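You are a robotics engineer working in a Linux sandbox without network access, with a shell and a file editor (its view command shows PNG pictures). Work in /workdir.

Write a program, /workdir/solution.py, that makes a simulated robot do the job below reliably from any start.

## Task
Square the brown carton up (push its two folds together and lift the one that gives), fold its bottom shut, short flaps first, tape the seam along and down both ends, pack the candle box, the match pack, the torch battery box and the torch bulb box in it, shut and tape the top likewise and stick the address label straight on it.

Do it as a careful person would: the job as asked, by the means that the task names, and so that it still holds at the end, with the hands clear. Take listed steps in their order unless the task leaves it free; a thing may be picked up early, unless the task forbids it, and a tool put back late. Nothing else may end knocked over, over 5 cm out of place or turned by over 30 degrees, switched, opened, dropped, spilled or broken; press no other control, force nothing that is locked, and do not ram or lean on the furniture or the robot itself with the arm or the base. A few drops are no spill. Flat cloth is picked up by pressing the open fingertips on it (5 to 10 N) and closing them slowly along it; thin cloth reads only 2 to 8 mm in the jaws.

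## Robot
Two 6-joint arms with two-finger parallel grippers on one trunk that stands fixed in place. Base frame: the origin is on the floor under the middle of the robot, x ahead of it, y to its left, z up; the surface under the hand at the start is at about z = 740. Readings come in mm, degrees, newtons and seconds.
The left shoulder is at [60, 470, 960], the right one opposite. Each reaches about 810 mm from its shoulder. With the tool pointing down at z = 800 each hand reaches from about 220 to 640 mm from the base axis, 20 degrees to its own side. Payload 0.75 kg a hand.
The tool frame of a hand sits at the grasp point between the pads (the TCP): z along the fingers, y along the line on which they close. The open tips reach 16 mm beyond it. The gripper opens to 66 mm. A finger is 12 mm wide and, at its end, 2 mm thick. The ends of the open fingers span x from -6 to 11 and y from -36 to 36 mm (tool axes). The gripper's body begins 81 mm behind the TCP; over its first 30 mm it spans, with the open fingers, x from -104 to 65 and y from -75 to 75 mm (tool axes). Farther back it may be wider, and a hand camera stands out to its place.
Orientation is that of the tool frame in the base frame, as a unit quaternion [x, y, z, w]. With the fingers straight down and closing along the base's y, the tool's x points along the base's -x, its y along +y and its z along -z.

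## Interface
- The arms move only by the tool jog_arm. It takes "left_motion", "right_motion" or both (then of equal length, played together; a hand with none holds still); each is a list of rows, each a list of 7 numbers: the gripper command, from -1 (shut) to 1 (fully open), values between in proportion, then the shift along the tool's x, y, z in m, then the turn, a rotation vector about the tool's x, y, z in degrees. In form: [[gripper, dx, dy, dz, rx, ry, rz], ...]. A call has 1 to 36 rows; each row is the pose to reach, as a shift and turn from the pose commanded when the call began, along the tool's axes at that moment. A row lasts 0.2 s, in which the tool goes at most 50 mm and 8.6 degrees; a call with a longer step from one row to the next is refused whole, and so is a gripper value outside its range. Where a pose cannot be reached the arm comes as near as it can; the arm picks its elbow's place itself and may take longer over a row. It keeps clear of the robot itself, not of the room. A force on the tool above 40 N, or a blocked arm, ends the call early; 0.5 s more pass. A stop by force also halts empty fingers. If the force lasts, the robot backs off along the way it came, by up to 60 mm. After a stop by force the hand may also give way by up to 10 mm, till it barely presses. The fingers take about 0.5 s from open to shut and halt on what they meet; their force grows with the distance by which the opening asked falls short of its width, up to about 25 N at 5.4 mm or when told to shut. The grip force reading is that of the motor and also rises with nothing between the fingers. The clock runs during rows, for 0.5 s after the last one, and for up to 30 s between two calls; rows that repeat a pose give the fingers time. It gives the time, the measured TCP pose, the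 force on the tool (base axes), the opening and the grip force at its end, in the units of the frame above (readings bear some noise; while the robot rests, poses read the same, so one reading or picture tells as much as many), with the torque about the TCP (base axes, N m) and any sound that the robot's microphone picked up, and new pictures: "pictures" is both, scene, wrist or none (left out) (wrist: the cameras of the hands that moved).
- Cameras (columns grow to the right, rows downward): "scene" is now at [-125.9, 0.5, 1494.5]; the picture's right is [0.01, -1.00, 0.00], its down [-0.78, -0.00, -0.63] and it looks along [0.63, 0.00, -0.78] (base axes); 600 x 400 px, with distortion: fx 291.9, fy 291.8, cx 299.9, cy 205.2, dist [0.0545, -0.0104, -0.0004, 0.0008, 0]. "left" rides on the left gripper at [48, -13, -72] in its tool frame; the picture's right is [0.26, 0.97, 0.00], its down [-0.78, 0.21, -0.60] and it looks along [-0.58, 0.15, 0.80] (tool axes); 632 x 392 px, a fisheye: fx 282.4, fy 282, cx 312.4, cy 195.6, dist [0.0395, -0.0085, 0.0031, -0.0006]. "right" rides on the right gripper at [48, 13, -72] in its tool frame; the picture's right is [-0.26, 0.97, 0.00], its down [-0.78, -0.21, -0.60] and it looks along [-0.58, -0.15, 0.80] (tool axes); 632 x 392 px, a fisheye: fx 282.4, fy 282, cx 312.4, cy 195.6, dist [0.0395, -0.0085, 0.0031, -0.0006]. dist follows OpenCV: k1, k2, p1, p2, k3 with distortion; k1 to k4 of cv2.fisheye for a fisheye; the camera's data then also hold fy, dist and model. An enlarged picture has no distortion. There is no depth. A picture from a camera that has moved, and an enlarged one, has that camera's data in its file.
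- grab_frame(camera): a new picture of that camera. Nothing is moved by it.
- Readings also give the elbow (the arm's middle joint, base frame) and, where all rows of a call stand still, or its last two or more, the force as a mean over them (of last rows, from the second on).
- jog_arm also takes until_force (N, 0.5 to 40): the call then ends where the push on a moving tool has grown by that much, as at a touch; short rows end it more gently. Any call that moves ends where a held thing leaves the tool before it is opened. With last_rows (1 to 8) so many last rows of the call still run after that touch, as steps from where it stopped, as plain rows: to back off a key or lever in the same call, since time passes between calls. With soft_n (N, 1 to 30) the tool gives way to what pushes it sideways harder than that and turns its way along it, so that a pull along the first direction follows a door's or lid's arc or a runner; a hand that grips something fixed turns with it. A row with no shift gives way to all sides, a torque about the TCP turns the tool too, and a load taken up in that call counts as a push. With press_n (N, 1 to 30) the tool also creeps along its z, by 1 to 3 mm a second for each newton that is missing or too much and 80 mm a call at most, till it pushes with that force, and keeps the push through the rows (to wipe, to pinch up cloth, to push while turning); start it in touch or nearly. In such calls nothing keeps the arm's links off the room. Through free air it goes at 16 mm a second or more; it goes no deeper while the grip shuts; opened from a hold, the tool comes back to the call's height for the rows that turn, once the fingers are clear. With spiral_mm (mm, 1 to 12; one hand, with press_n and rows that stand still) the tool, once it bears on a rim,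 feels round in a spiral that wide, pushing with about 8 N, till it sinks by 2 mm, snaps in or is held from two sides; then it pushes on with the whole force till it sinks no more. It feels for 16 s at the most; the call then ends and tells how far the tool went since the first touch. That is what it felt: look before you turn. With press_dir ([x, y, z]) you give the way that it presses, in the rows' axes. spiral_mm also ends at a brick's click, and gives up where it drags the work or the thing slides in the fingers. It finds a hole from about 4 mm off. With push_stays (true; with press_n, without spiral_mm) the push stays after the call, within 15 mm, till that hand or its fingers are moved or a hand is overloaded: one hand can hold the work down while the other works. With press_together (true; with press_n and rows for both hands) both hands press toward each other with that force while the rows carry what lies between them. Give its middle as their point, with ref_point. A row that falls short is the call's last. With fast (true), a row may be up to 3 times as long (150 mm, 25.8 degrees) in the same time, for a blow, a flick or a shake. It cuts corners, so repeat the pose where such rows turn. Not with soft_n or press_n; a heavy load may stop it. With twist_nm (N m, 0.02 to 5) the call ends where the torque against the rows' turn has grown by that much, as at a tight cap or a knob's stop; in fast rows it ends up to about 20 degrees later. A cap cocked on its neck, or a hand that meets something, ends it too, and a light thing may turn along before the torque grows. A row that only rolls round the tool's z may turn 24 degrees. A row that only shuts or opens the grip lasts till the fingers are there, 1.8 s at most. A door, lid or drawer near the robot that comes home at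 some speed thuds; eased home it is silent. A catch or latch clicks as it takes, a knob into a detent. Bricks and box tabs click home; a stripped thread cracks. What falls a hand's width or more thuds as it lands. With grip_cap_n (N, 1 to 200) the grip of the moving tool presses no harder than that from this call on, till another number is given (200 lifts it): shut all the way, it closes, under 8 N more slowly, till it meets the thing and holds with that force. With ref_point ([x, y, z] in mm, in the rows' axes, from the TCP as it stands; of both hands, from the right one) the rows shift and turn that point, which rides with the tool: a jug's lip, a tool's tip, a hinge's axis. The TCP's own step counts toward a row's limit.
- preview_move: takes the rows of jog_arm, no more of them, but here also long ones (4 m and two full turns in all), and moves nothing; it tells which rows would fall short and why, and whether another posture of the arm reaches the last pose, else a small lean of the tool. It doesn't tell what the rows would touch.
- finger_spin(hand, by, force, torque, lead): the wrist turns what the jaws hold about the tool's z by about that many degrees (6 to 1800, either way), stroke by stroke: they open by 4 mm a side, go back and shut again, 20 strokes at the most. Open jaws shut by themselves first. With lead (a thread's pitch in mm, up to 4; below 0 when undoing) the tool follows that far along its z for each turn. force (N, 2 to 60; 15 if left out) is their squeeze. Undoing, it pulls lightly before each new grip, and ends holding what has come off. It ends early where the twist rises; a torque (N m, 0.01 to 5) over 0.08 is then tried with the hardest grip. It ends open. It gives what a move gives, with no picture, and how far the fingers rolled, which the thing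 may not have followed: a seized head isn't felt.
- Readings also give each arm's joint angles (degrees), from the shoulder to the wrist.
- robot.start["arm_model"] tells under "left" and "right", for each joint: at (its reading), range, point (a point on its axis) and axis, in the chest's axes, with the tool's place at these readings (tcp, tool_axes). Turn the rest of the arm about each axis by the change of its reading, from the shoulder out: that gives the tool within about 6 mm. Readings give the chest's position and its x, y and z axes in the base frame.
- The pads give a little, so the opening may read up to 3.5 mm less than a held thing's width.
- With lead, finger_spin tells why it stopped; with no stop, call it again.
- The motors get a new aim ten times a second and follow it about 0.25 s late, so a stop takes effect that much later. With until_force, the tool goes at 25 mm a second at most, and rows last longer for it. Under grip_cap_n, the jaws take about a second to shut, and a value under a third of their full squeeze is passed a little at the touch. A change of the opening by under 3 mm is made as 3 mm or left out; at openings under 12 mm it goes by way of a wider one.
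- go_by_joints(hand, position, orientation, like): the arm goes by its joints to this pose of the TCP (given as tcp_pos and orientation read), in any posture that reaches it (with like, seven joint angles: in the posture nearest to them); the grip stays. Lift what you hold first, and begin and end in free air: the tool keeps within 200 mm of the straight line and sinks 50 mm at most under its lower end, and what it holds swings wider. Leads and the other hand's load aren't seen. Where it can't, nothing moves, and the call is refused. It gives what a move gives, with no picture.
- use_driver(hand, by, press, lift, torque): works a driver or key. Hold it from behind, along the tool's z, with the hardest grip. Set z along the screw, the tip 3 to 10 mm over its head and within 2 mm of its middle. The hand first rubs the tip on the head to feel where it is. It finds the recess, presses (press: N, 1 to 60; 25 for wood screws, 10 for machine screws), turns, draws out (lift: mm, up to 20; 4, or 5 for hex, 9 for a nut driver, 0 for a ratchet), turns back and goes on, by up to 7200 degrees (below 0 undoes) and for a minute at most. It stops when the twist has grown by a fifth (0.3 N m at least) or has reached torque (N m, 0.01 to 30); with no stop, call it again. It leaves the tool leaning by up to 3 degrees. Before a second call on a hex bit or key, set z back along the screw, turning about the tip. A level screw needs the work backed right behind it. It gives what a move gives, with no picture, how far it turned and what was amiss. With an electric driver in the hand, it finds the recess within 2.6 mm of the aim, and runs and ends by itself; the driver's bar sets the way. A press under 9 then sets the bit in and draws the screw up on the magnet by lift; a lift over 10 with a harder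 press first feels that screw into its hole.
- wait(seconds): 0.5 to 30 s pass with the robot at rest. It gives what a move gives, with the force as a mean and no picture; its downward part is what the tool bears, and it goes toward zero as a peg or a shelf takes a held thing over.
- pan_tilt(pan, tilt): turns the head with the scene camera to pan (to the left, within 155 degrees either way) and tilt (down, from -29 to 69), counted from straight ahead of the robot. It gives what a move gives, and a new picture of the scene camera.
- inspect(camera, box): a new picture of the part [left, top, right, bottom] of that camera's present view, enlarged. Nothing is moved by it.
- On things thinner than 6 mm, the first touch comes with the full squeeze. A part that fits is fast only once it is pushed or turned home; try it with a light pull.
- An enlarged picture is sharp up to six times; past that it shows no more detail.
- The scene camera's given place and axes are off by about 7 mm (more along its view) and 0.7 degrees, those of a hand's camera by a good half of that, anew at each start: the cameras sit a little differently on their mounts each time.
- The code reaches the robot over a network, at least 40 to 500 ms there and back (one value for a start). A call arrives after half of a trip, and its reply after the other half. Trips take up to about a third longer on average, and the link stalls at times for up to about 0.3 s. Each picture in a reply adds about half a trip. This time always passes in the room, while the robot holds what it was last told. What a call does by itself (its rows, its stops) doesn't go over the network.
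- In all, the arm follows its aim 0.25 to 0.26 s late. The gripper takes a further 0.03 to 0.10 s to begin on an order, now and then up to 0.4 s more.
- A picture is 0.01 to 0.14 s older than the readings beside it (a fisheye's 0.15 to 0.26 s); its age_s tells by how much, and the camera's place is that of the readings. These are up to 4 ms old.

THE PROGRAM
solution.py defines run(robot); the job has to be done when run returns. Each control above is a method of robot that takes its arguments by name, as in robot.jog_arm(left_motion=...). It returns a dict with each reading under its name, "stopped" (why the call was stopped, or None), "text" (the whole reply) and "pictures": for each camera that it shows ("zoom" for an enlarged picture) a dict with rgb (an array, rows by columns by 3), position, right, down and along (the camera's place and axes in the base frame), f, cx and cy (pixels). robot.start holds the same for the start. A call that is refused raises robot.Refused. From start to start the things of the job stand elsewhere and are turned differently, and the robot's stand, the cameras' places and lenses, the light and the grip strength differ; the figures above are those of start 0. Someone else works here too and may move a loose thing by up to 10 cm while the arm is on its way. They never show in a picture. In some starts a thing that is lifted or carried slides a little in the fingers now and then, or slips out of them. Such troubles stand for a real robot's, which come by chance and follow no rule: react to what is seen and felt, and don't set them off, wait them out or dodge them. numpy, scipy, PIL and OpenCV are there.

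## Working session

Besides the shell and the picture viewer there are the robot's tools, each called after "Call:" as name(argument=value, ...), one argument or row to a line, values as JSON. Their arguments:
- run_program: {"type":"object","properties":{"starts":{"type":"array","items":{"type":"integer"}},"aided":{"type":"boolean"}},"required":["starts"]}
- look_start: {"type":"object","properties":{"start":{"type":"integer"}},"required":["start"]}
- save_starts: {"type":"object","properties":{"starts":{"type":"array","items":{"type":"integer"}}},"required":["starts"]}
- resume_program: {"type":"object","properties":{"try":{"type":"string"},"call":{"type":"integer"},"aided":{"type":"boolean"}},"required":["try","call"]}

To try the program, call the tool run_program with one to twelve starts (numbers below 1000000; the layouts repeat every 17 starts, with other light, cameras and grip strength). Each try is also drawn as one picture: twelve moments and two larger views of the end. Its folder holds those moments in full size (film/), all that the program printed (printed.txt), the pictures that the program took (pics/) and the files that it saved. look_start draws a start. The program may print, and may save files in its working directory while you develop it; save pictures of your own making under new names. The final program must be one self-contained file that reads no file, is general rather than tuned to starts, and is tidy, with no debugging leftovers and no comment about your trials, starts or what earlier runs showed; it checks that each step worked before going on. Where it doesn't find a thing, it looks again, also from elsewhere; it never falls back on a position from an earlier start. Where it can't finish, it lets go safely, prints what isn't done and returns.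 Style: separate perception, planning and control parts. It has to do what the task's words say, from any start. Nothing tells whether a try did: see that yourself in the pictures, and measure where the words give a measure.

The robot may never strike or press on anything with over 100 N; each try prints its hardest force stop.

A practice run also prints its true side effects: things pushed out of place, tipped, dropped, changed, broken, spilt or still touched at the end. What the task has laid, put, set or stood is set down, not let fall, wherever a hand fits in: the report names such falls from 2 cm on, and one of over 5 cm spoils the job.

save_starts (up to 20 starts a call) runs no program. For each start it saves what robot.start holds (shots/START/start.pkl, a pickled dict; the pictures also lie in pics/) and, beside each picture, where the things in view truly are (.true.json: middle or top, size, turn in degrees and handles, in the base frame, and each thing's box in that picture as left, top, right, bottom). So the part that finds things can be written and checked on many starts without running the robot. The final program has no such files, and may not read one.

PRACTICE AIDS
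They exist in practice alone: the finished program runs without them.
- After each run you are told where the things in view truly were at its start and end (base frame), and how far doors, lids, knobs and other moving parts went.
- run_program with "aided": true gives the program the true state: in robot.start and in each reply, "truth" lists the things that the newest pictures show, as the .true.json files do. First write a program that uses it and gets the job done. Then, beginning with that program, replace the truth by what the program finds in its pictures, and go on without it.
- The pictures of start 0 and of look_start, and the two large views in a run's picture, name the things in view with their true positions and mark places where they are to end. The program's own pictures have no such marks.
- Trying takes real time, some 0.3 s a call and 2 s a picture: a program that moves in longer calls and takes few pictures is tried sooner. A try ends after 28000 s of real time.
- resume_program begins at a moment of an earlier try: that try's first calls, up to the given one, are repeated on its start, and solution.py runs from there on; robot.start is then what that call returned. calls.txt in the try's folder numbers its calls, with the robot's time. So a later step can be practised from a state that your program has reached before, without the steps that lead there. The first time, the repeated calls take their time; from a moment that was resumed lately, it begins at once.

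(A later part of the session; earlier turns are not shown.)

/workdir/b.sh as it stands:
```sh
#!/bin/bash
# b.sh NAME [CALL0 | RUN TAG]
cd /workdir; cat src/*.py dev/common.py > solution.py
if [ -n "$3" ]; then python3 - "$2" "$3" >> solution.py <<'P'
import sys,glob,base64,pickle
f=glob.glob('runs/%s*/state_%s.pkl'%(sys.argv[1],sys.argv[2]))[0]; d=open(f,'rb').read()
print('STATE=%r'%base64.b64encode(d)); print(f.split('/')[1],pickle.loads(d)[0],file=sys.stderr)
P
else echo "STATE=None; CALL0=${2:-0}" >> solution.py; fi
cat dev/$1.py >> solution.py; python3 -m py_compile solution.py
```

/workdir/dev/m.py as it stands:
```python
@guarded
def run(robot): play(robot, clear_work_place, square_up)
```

View /workdir/m.png

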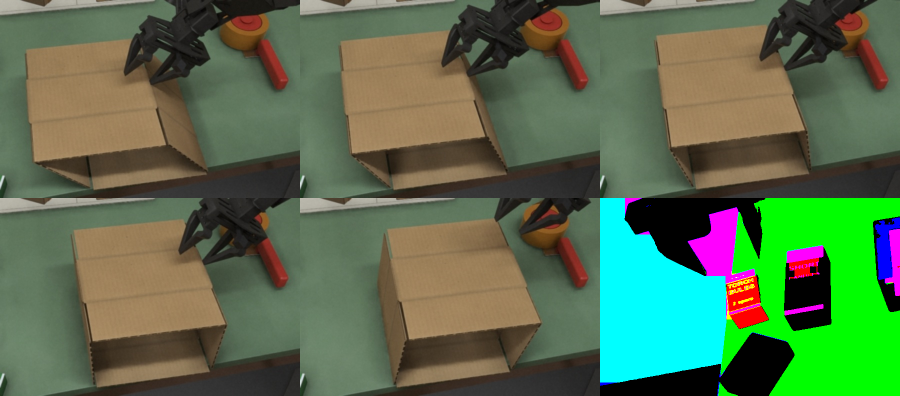

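```bash
cd /workdir && ls && wc -l src/*.py && cat all.sh s.sh sum.sh && cat dev/common.py
```

```text
__pycache__
all.sh
b.sh
dev
dry.py
dry_mocks.py
ex
f.sh
g.sh
k.py
kin.py
lay.py
m.png
m0.png
m1.png
mk.sh
mont.py
pics
plot.py
rep.py
runs
s.sh
shots
sites.pkl
solution.py
src
st.py
start0
sum.sh
t1.py
t10.py
t11.py
t12.py
t13.py
t14.py
t15.py
t16.py
t17.py
t18.py
t19.py
t2.py
t20.py
t21.py
t22.py
t23.py
t24.py
t3.py
t4.py
t5.py
t6.py
t7.py
t8.py
t8.sh
t9.py
v.sh
    78 src/00_base.py
    95 src/10_arm.py
   303 src/20_control.py
    99 src/30_things.py
   181 src/32_fit.py
    58 src/33_calibrate.py
   183 src/34_models.py
   102 src/35_eyes.py
   187 src/38_plan.py
   209 src/39_boxes.py
   121 src/40_square.py
   123 src/41_turn.py
   285 src/42_flaps.py
   111 src/45_tape.py
   151 src/50_gun.py
   116 src/55_label.py
    51 src/60_run.py
  2453 total
#!/bin/bash
cd /workdir; ./s.sh "*sum(PARTS.values(), ())"
#!/bin/bash
# s.sh "step,step" [RUN TAG]
cd /workdir; printf '@guarded\ndef run(robot): play(robot, %s)\n' "$1" > dev/m.py; ./b.sh m $2 $3
#!/bin/bash
# sum.sh RUN: last step and mishaps of each start
cd /workdir; for d in runs/$1_start*; do echo "${d##*_}: $(grep == $d/log.txt | tail -1)"; grep -E "^OOPS" $d/log.txt | sed -E 's/stopped in row [0-9]* //; s/\(the read[^<]*//; s/a move was cut short/cut/' | cut -c1-${W:-170}; grep ^FAIL $d/log.txt | grep -v "Failed(" | cut -c1-220; done; date

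# ---- development aids
import pickle, base64
np.set_printoptions(precision=1, suppress=True, linewidth=200)
def ii(v): return '(' + ','.join('%d' % round(x) for x in v) + ')'
class Counted:
    def __init__(s, robot, n): s.r = robot; s.n = n; s.start = robot.start; s.Refused = robot.Refused; s.truth = {}; s.scene = None; s.note(robot.start)
    def note(s, r):
        s.reply = r
        if r.get('truth'): s.truth = {t['name'].replace('brown carton ', ''): t for t in r['truth']}
    def __getattr__(s, name):
        def f(**k):
            r = getattr(s.r, name)(**k); s.note(r)
            s.n += 1
            if r.get('stopped') or 'short by' in r['text']: log('  !#%d' % s.n, str(r.get('stopped'))[:110], [l[:140] for l in r['text'].split('\n') if 'short by' in l])
            if r.get('sound'): log('  SOUND #%d' % s.n, r['sound'])
            if 'pan_tilt' == name: s.scene = r['pictures']['scene']
            return r
        return f
LOG = open('log.txt', 'w')
def log(*a, **k): print(*a, **k, file=LOG, flush=True)
def begin(robot, make):
    global RB
    if STATE is None:
        RB = Counted(robot, CALL0); return make(RB)
    n, job = pickle.loads(base64.b64decode(STATE)); RB = Counted(robot, n)
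    Job.taped = Job.labelled = Control.restoring = False; Job.gun_aside = np.zeros(3); Job.length = TUBE
    return restore(job)
def restore(d):
    if isinstance(d, tuple) and len(d) == 3 and d[0] == 'OBJ':
        if d[2] is None: return MADE[d[1][1]]
        o = object.__new__(globals()[d[1][0]]); MADE[d[1][1]] = o; o.__dict__.update({k: restore(v) for k, v in d[2].items()}); return o
    if isinstance(d, str) and d == 'ROBOT': return RB
    if isinstance(d, dict): return {k: restore(v) for k, v in d.items()}
    if isinstance(d, list): return [restore(v) for v in d]
    return d
MADE = {}
def flat(o, seen):
    if isinstance(o, Counted): return 'ROBOT'
    if type(o).__name__ in globals() and hasattr(o, '__dict__') and not callable(o):
        key = (type(o).__name__, id(o))
        if key in seen: return ('OBJ', key, None)
        seen.add(key); return ('OBJ', key, {k: flat(v, seen) for k, v in o.__dict__.items()})
    if isinstance(o, dict): return {k: flat(v, seen) for k, v in o.items()}
    if isinstance(o, list): return [flat(v, seen) for v in o]
    return o
def mark(tag, job):
    pickle.dump((RB.n, flat(job, set())), open('state_%s.pkl' % tag, 'wb')); log('== %s @%d' % (tag, RB.n))
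def tline():
    o = []
    for n, t in sorted(RB.truth.items()):
        if 'moves' in t:
            if t['now'] != 0: o.append('%s=%d' % (''.join(x[0] for x in n.split()), t['now']))
        elif n == 'brown carton' or 'gun' in n: o.append('%s %s y%d t%s' % (n.split()[-1], ii(t['centre']), t.get('yaw'), t.get('tilt')))
    return '; '.join(o)
def peek(p, half=55, tag=''):
    if RB.scene is None: RB.scene = RB.grab_frame(camera='scene')['pictures']['scene']
    c = RB.scene; d = np.array(p, float) - c['position']
    u = c['cx'] + c['f'] * (d @ c['right']) / (d @ c['along']); v = c['cy'] + c['f'] * (d @ c['down']) / (d @ c['along'])
    u = min(max(u, half * 1.5), 600 - half * 1.5); v = min(max(v, half), 400 - half)
    RB.inspect(camera='scene', box=[int(x) for x in (u - half * 1.5, v - half, u + half * 1.5, v + half)]); log('   [%s]' % tag, tline())
def arms(tag, *a):
    log('#%d %s' % (RB.n, tag), ' | '.join('%s p%s e%s F%s w%.1f' % (x.side[0], ii(x.pose[0]), ii(x.error()), ii(x.force), x.width) for x in a))
def guarded(f):
    def run(robot):
        try: f(robot)
        except Exception:
            if 'THE_JOB' in globals() and THE_JOB.carton: peek(THE_JOB.carton.at(0, 0, 90), 75, 'end')
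            import traceback, sys; e = sys.exc_info(); log('FAIL', repr(e[1])[:200], '<', ' < '.join('%s:%d' % (f.name, f.lineno) for f in traceback.extract_tb(e[2])[::-1][:5]))
    return run
def side_look(c, target, at, az):
    d = unit(target - at); lean = 90 + np.degrees(np.arcsin(d[2])) - 17
    R = tilt(azimuth(d) + az, lean); return at - R @ vec(48, -13, -72), R
def wpeek(side, p, half=50):
    a = getattr(CTL, side); R = a.pose[1]; sg = 1 if side == 'left' else -1
    o = a.pose[0] + R @ vec(48, -13 * sg, -72); r = R @ vec(.26 * sg, .97, 0); dn = R @ vec(-.78, .21 * sg, -.6); al = R @ vec(-.58, .15 * sg, .8)
    d = unit(p - o); th = np.arccos(d @ al); k = 282 * th / np.sin(th); u = 312 + k * (d @ r); v = 196 + k * (d @ dn)
    u = min(max(u, half * 1.5), 632 - half * 1.5); v = min(max(v, half), 392 - half)
    RB.inspect(camera=side, box=[int(x) for x in (u - half * 1.5, v - half, u + half * 1.5, v + half)])
def tcarton():
    t = RB.truth['brown carton']; return t
def tframe():
    RB.grab_frame(camera='scene'); t = RB.truth['brown carton']; i = RB.truth.get('inside')
    return Frame(vec(*t['centre']) + 82 * heading(t['yaw'] + 90), t['yaw'])
def tnow():
    RB.grab_frame(camera='scene'); t = RB.truth['brown carton']; i = RB.truth.get('inside', {}); return '%s y%d t%d in %s' % (ii(t['centre']), t['yaw'], t['tilt'], ii(i.get('top', [0])))
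SEEN = [0]
def seen(view, model, values, outline, stray):
    im = np.uint8(np.clip(view.rgb * 118, 0, 255)); w, n = view.outline(model.shape(values))
    if len(n):
        for p in w @ view.project(np.vstack(model.shape(values))): cv2.circle(im, tuple(np.int32(p * 16)), 16, (255, 0, 255), -1, shift=4)
    cv2.imwrite('s%04d.jpg' % RB.n, im[..., ::-1])
    t = RB.truth.get({'tape gun': 'red tape gun', 'carton': 'brown carton'}.get(model.name, model.name))
    log('   #%d see %s %s q%.2f %.2f' % (RB.n, model.name, ii(values), outline, stray), '|', tline() if model.name == 'carton' else t and '%s %s t%s' % (ii(t['centre']), t['yaw'], t['tilt']))
def peek(p, half=55, tag=''):
    v = JOB().eyes.look([np.array([p])], half * 2.9); cv2.imwrite('s%04d.jpg' % RB.n, np.uint8(np.clip(v.rgb * 118, 0, 255))[..., ::-1]); log('   #%d [%s]' % (RB.n, tag), tline())
def JOB(): return THE_JOB
def play(robot, *steps):
    global THE_JOB
    THE_JOB = job = begin(robot, lambda r: Job(Control(r)))
    if STATE is None: mark('surveyed', job); log('work', job.site.work.centre, job.site.table.min(0), job.site.table.max(0))
    for step in steps:
        attempt(job, step, 1 if step.__name__ in ('tape_seam', 'turn_over', 'lay_label') else 3); mark(step.__name__ + ('2' if not job.site.boxes and step.__name__ in ('fold_short_flaps', 'close_long_flaps', 'tape_seam') else ''), job)

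def tnow():
    RB.grab_frame(camera='scene'); return ' '.join(x for x in tline().split('; ') if not x.startswith(('gun', 'bw', 'rw')) and x.split('=')[-1] not in ('0', '1', '-1'))

def resync(job):
    for a in (job.control.left, job.control.right): job.control.settle(a); a.trim *= 0

def leaflet(job):
    peek(job.label.at(0, 0, 60), 30); peek(vec(660,-230,830),60); peek(vec(660,-330,790),30)

def tlabel(job):
    t = RB.truth.get('address label'); log('   label', t and (ii(job.carton.local(vec(*t['centre']))), round(wrap(t['yaw'] - job.carton.yaw + 90, 180), 1), t['tilt'], t.get('foot_top_z')), RB.truth.get('label feeder', {}).get('centre'))

def oops():
    import traceback, sys; e = sys.exc_info(); log('OOPS #%d' % RB.n, str(e[1]).replace('the force on the tool passed its limit', 'force')[:110], '<', ' < '.join('%s:%d' % (f.name, f.lineno) for f in traceback.extract_tb(e[2])[::-1][:4]))
    if THE_JOB.carton: peek(THE_JOB.carton.at(0, 0, 90), 75, 'oops')

def shot(view, pts):
    im = np.uint8(np.clip(view.rgb * 118, 0, 255))
    for p in view.project(np.array(pts)): cv2.circle(im, tuple(np.int32(p)), 3, (255, 0, 255), -1)
    cv2.imwrite('s%04d.jpg' % RB.n, im[..., ::-1])
def play(robot, *steps):
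    global THE_JOB
    THE_JOB = job = begin(robot, lambda r: Job(Control(r)))
    if STATE is None: mark('surveyed', job); log('work', job.site.work.centre, job.site.table.min(0), job.site.table.max(0))
    for step in steps:
        attempt(job, step); mark(step.__name__ + ('2' if job.length != TUBE and step.__name__ in ('fold_short_flaps', 'shut_and_tape', 'stand_up') else ''), job)
    log('ALL DONE')
```

```bash
cd /workdir && cat src/00_base.py src/20_control.py src/60_run.py
```

```text
"""Squares a flat carton up, tapes its bottom, packs four boxes, tapes its top and labels it.

Lengths are in mm and angles in degrees, in the robot's base frame.
Parts: geometry, arm model, control, perception, planning, the steps of the job.
"""
from contextlib import contextmanager, suppress
from itertools import product

import cv2
import numpy as np
from scipy.optimize import least_squares
from scipy.spatial.transform import Rotation


class Failed(Exception):
    """A step did not work."""


# ------------------------------------------------------------------ geometry

def vec(*values):
    return np.array(values, float)


X, Y, Z = np.eye(3)
TIP = vec(2.5, 0, 16)       # between the fingertips, in the tool's axes
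HAND_CAMERA, HAND_CAMERA_AXIS = vec(48, 13, -72), vec(-.58, -.15, .8)       # of the right hand


def unit(v):
    return np.asarray(v, float) / np.linalg.norm(v)


def rot(axis, angle):
    return cv2.Rodrigues(unit(axis) * np.radians(angle))[0]


def rotvec(R):
    return Rotation.from_matrix(R).as_rotvec(degrees=True)


def sin(angle):
    return np.sin(np.radians(angle))


def cos(angle):
    return np.cos(np.radians(angle))


def wrap(angle, period=360):
    return (angle + period / 2) % period - period / 2


def heading(azimuth):
    return vec(cos(azimuth), sin(azimuth), 0)


def azimuth(v):
    return np.degrees(np.arctan2(v[1], v[0]))


def tilt(towards, lean, roll=0):
    """Tool axes: fingers down, then leaning to point towards an azimuth; at roll 0 the jaws are level."""
    return rot(Z, towards) @ rot(Y, -lean) @ np.diag([-1., 1, -1]) @ rot(Z, roll)


def by_tip(point, R, offset=TIP):
    """Tool pose that puts the fingertips (or another point of the tool) at a point."""
    return point - R @ offset, R


def shifted(pose, shift):
    return (pose[0] + shift,) + tuple(pose[1:])


def turned(pose, pivot, R):
    return pivot + R @ (pose[0] - pivot), R @ pose[1]


# ------------------------------------------------------------------- control

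ROWS_PER_CALL, ROW_MM, ROW_DEGREES = 36, 48, 8.3
BOX_GRIP, FULL_GRIP = 14, 200   # N
JOINT_FRICTION = 5              # N that the force reading shows while a hand sinks through free air
OUT_OF_REACH = 'out of reach'
PARKED = {'left': (vec(340, 400, 1040), tilt(-20, 25)), 'right': (vec(340, -520, 1040), tilt(10, 25))}


def blend(a, b, share):
    """The pose a share of the way from a to b."""
    turn = Rotation.from_rotvec(rotvec(a[1].T @ b[1]) * share, degrees=True).as_matrix()
    return a[0] + (b[0] - a[0]) * share, a[1] @ turn


def steps_between(a, b, mm, degrees):
    return max(1, int(np.ceil(max(np.linalg.norm(b[0] - a[0]) / mm,
                                  np.linalg.norm(rotvec(a[1].T @ b[1])) / degrees) - 1e-6)))


class Arm:
    """One arm: where it is read to be (reading) and truly is (pose), where it is meant to be (goal)
    and what it was last told (order)."""

    def __init__(self, side, reply):
        self.side = side
        self.offsets = np.zeros(6)      # true joint angles less their readings
        self.read(reply)
        self.sliding, self.trim = np.zeros(6), np.zeros(6)
        self.goal = self.pose
        self.order = forward(side, self.q + trailing(self.q, self.sliding))
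        self.grip = 1. if self.width > 60 else -1.
        self.push = None        # (force, point of the tool) to keep up while moving in contact
        self.lead = np.zeros(3)     # how far the goal is put ahead to make up for a load

    def read(self, reply):
        get = lambda name: np.array(reply[f'{self.side}_{name}'], float)
        self.reading = get('tcp_pos'), Rotation.from_quat(get('orientation')).as_matrix()
        self.q = inverse(self.side, self.reading, np.delete(get('joint angles'), 2)) + self.offsets
        self.pose = forward(self.side, self.q)
        self.force, self.width = get('force'), float(get('width'))

    def correct(self, offsets):
        self.offsets, self.q = self.offsets + offsets, self.q + offsets
        self.goal = self.pose = forward(self.side, self.q)

    def point(self, offset=TIP):
        """Where the fingertips, or another point of the tool, are."""
        return self.pose[0] + self.pose[1] @ offset

    def error(self):
        return self.pose[0] - self.goal[0]

    def orders(self, poses):
        """Commands that make the joints, which trail them, pass through these poses."""
        q, result = inverse(self.side, self.goal, self.q), []
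        for pose in poses:
            before, q = q, inverse(self.side, pose, q)
            self.sliding = np.clip(self.sliding + (q - before) / .15, -1, 1)
            led = q - self.offsets + trailing(q, self.sliding) + self.trim
            if self.push:
                led += giving(self.side, q, *self.push)
            result.append(forward(self.side, np.clip(led, LOWEST - 2, HIGHEST)))
        return result

    def learn(self):
        """After a move through free air: takes what is left of the error into the trim."""
        miss = inverse(self.side, self.goal, self.q) - self.q
        if abs(self.q[4]) < 15:
            miss[[3, 5]] = 0
        self.trim = np.clip(self.trim + .6 * miss, -1.5, 1.5)

    def rest(self):
        """The robot has made the measured pose its command."""
        self.goal, self.order = self.pose, self.reading
        self.sliding = np.zeros(6)

    def swing(self, pose, start=None, count=12):
        """Poses along a straight line to a pose, with the wrist joints turning evenly."""
        q0 = self.q if start is None else start
        q1, p0 = posture(self.side, pose), forward(self.side, q0)[0]
        shares = np.linspace(0, 1, count + 1)[1:]
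        if min(q0[4], q1[4]) < 20:      # the wrist must pass exactly through its straight posture
            return [with_wrist(self.side, p0 + (pose[0] - p0) * k, q0 + (q1 - q0) * k) for k in shares]
        return [(p0 + (pose[0] - p0) * k, forward(self.side, q0 + (q1 - q0) * k)[1]) for k in shares]

    def by_joints(self, *postures):
        """Poses on the way through these joint angles."""
        return [forward(self.side, a + (b - a) * k) for a, b in zip((self.q, *postures), postures)
                for k in np.linspace(0, 1, int(abs(b - a).max() / 5) + 2)[1:]]

    def moved(self, by):
        """The present pose shifted. A wrist that would whirl or come to its end to keep the tool's axes is kept stiff."""
        pose = shifted(self.pose, by)
        q = inverse(self.side, pose, self.q)
        if abs(self.q[4]) > 20 and q[4] * self.q[4] > 0 and abs(q[[3, 5]]).max() < max(168, *abs(self.q[[3, 5]])):
            return pose
        return with_wrist(self.side, pose[0], self.q)

    def way_over(self, pose, height):
        """Poses that rise to a height and swing to above a pose."""
        up = raised(self.side, self.moved(Z * max(0, height - self.pose[0][2])), height)
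        return [up, *self.swing(raised(self.side, pose, height), inverse(self.side, up, self.q))]


class Control:
    """Moves both arms along paths. A waypoint is (position, axes) or (position, axes, grip)."""

    def __init__(self, robot):
        self.robot, self.restoring = robot, False
        self.left, self.right = Arm('left', robot.start), Arm('right', robot.start)

    def other(self, arm):
        return self.right if arm is self.left else self.left

    def call(self, name, **arguments):
        reply = getattr(self.robot, name)(**arguments)
        self.left.read(reply)
        self.right.read(reply)
        return reply

    def send(self, rows, **options):
        """Sends commanded poses, {arm: [(position, axes, grip)]}; returns why they were cut short, or None."""
        count = len(next(iter(rows.values())))
        for first in range(0, count, ROWS_PER_CALL):
            motions = {}
            for arm, poses in rows.items():
                p0, R0 = arm.order
                motions[arm.side + '_motion'] = [
                    [float(x) for x in (grip, *(R0.T @ (p - p0) / 1000), *rotvec(R0.T @ R))]
                    for p, R, grip in poses[first:first + ROWS_PER_CALL]]
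            reply = self.call('jog_arm', **motions, pictures='none', **options)
            for arm, poses in rows.items():
                *arm.order, arm.grip = poses[first:first + ROWS_PER_CALL][-1]
            cut = reply['stopped'] or (OUT_OF_REACH if 'short by' in reply['text'] else None)
            if cut or 'press_n' in options:
                for arm in rows:
                    arm.rest()
            if reply['stopped'] and len(rows) == 1:
                self.restore(self.other(*rows))
            if cut:
                return cut
        return None

    def restore(self, arm):
        """A stop also makes the idle arm's measured pose its command; it is given back its own, and so its push."""
        order, arm.order = (*arm.order, arm.grip), arm.reading
        if not self.restoring:
            self.restoring = True
            try:
                self.send(self.sample({arm: [order]}, {arm: arm.order}, ROW_MM, ROW_DEGREES))
            finally:
                self.restoring = False

    @staticmethod
    def sample(paths, starts, mm, degrees):
        """Divides paths of equally many waypoints into steps that the arms take together."""
        result, now = {arm: [] for arm in paths}, {arm: (*starts[arm], arm.grip) for arm in paths}
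        for waypoints in zip(*paths.values()):
            count = max(steps_between(now[arm], to, mm, degrees) for arm, to in zip(paths, waypoints))
            for arm, to in zip(paths, waypoints):
                grip = to[2] if len(to) > 2 else now[arm][2]
                result[arm] += [(*blend(now[arm], to, (k + 1) / count), grip) for k in range(count)]
                now[arm] = (to[0], to[1], grip)
        return result

    def move(self, paths, speed=25, turn=6, free=True, pause=0, **options):
        """Follows {arm: waypoints} at so many mm and degrees a row. In free air (free) the arms' trim
        is learnt; otherwise it is kept, and a goal inside a thing presses on it like a spring."""
        if free:
            for arm in paths:
                arm.goal, arm.push, arm.lead = arm.pose, None, np.zeros(3)
        wanted = self.sample(paths, {arm: arm.goal for arm in paths}, speed, turn)
        orders = {arm: [(*order, step[2]) for order, step in zip(arm.orders(steps), steps)]
                  for arm, steps in wanted.items()}
        rows = self.sample(orders, {arm: arm.order for arm in paths}, ROW_MM, ROW_DEGREES)
        for arm, steps in wanted.items():
            arm.goal = steps[-1][:2]
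        cut = self.send({arm: poses + poses[-1:] * pause for arm, poses in rows.items()}, **options)
        if cut and 'left the tool' in cut and not any(f'{arm.side} hand' in cut for arm in paths):
            arm, steps = next(iter(wanted.items()))     # only a flap has stirred in the idle hand
            done = np.argmin([np.linalg.norm(step[0] - arm.pose[0]) for step in steps])
            return self.move({arm: steps[done:] for arm, steps in wanted.items()}, speed, turn, free, pause, **options)
        if free and not cut:
            for arm in paths:
                arm.learn()
        return cut

    def approach(self, paths, within=2.5, **options):
        """Moves through free air and corrects until the arms are at the last waypoints; returns whether they came near."""
        for round_ in range(4):
            cut = self.move(paths, **options)
            paths = {arm: path[-1:] for arm, path in paths.items()}
            miss = max(np.linalg.norm(arm.pose[0] - path[0][0]) for arm, path in paths.items())
            if cut or miss < within or (round_ == 0 and miss > 35):
                break
        return miss < within + 12

    def reach(self, paths, **options):
        if not self.approach(paths, **options):
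            raise Failed('an arm did not get to its place')

    def go(self, paths, **options):
        """A move that must not be cut short."""
        cut = self.move(paths, **options)
        if cut:
            raise Failed(f'a move was cut short: {cut}')

    def travel(self, arm, pose, height, grip=None):
        """Rises to a height, swings over and comes down to a pose, unless the hand is about there."""
        grip = arm.grip if grip is None else grip
        if steps_between(arm.pose, pose, 25, 15) == 1:
            self.go({arm: [(*pose[:2], grip)]})
            return
        up, *over = arm.way_over(pose, height)
        cut = self.move({arm: [up, *[(*step, grip) for step in over], pose[:2]]}, speed=35, turn=8)
        if cut == OUT_OF_REACH:     # as when the wrist has lagged near its straight posture
            cut = self.move({arm: [(*step[:2], grip) for step in (*arm.swing(over[-1]), pose)]})
        if cut:
            raise Failed(f'a move was cut short: {cut}')
        if abs(arm.trim[:3]).max() > .7:
            self.settle(arm)

    @staticmethod
    def is_parked(arm):
        return np.linalg.norm(arm.pose[0] - PARKED[arm.side][0]) < 30

    def park(self, *arms, height=1040):
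        """Takes hands out of the way and out of the head camera's view."""
        for arm in arms:
            if not self.is_parked(arm):
                self.travel(arm, PARKED[arm.side], height)

    def lift_off(self, arm, by):
        """Ends a push and withdraws."""
        self.go({arm: [arm.moved(by)]}, speed=15)

    def track(self, poses, staying=None, **options):
        """Moves {arm: pose} against a load, leading each arm by what it has lagged so far; another may renew its push."""
        paths = {staying: [staying.goal]} if staying else {}
        for arm, pose in poses.items():
            arm.lead = np.clip(.4 * arm.lead - .6 * arm.error(), -14, 14)
            paths[arm] = [shifted(pose, arm.lead)]
        self.go(paths, free=False, **options)

    def shift(self, arm, by, **options):
        return self.move({arm: [shifted(arm.goal, by)]}, **options)

    def grip(self, arm, value, rows=3, **options):
        for _ in range(3):
            if not self.send({arm: [(*arm.order, value)] * rows}, **options):
                break

    def press(self, arm, force, limit=30):
        """Lowers the fingertips in small steps until they bear on something, and leans on it with this force."""
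        unloaded, lag = max(arm.force[2], JOINT_FRICTION), 0
        for _ in range(limit // 2 + 4):
            before = arm.point()[2]
            self.go({arm: [shifted(arm.goal, Z * -2)]}, free=False)
            lag = max(0, lag + 1.75 - max(0, before - arm.point()[2]))
            if lag > 6 or arm.force[2] > unloaded + 6:
                log('      press', _, '%.1f' % lag, ii(arm.point()), ii(arm.error()), ii(arm.force))
                arm.goal = arm.pose
                return self.lean(arm, force)
        raise Failed(f'the {arm.side} fingers met nothing to press on')

    def lean(self, arm, force):
        arm.push = -force * Z, TIP
        self.go({arm: [arm.goal]}, free=False); arms('lean %d' % force, arm)

    def settle(self, arm):
        """In free air: renews the robot's command, which a press of its own or a row that falls short leaves unknown."""
        order = forward(arm.side, inverse(arm.side, arm.goal, arm.q) - arm.offsets + trailing(arm.q, arm.sliding)); log('  settle', arm.side, ii(arm.trim * 10))
        with suppress(self.robot.Refused):
            self.by_joints(arm, order, arm.q)

    def unwind(self, arm, pose):
        """In free air: takes an arm that has run into a joint's end to a pose in its usual posture."""
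        self.by_joints(arm, pose, posture(arm.side, pose))

    def by_joints(self, arm, pose, like):
        self.call('go_by_joints', hand=arm.side, position=pose[0].tolist(),
                  orientation=Rotation.from_matrix(pose[1]).as_quat().tolist(), like=np.insert(like, 2, 0).tolist())
        arm.order, arm.goal, arm.trim = pose, arm.pose, np.zeros(6)

    def pinch(self, arm):
        """Shuts the jaws; returns whether they hold card."""
        self.grip(arm, -1, 5, grip_cap_n=FULL_GRIP); arms('pinch', arm)
        return 1 < arm.width < 9

    def creep(self, arm, direction, limit, offset=TIP, step=3, stall=4.5):
        """Steps along a direction until a point of the tool lags its goal; returns whether it did."""
        lag, before = 0, arm.point(offset) @ direction
        for _ in range(int((limit + stall) / step) + 1):
            if self.shift(arm, direction * step, free=False):
                return True
            now = arm.point(offset) @ direction
            lag, before = max(0, lag + .87 * step - (now - before)), now
            if lag > stall:
                return True
        return False



# ------------------------------------------------------------- the whole job

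def retreat(control):
    """Both hands let go and get out of the way."""
    for arm in (control.left, control.right):
        if control.is_parked(arm):
            continue
        control.grip(arm, min(1, (arm.width + 20) / 33 - 1))
        control.move({arm: [arm.moved(Z * 60 - arm.pose[1][:, 2] * 30)]}, speed=12)
        control.move({arm: arm.way_over(PARKED[arm.side], 1060)}, speed=35, turn=8)
        if not control.is_parked(arm):
            control.unwind(arm, PARKED[arm.side])


def attempt(job, step, tries=3, withdraw=True):
    """Does a step; after a mishap the hands withdraw and it goes on from how the carton is then found."""
    for left_over in reversed(range(tries)):
        try:
            return step(job)
        except (Failed, job.control.robot.Refused):
            oops()
            if not left_over:
                raise
        if withdraw:
            retreat(job.control)
        if withdraw and job.height:
            job.see_standing(**{side: min(job.flaps[side], SPRUNG_BACK) for side in ('near', 'far') if not job.taped})


PARTS = {'squaring the carton up': (clear_work_place, square_up, stand_up),
         'shutting and taping its bottom': (lock_tube, fold_short_flaps, shut_and_tape),
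         'packing the boxes': (lay_over, stand_up, flare, pack),
         'shutting and taping its top': (fold_short_flaps, shut_and_tape),
         'sticking the label on': (stick_label, smooth_label, check_label)}


def run(robot):
    control, to_do = Control(robot), list(PARTS)
    try:
        job = Job(control)
        for part, steps in PARTS.items():
            for step in steps:
                attempt(job, step)
            to_do.remove(part)
        print('The carton is packed, taped and labelled.')
    except (Failed, robot.Refused) as trouble:
        print(f'Stopped because {trouble}. Not done: {"; ".join(to_do)}.')
    with suppress(Failed, robot.Refused):
        retreat(control)
```

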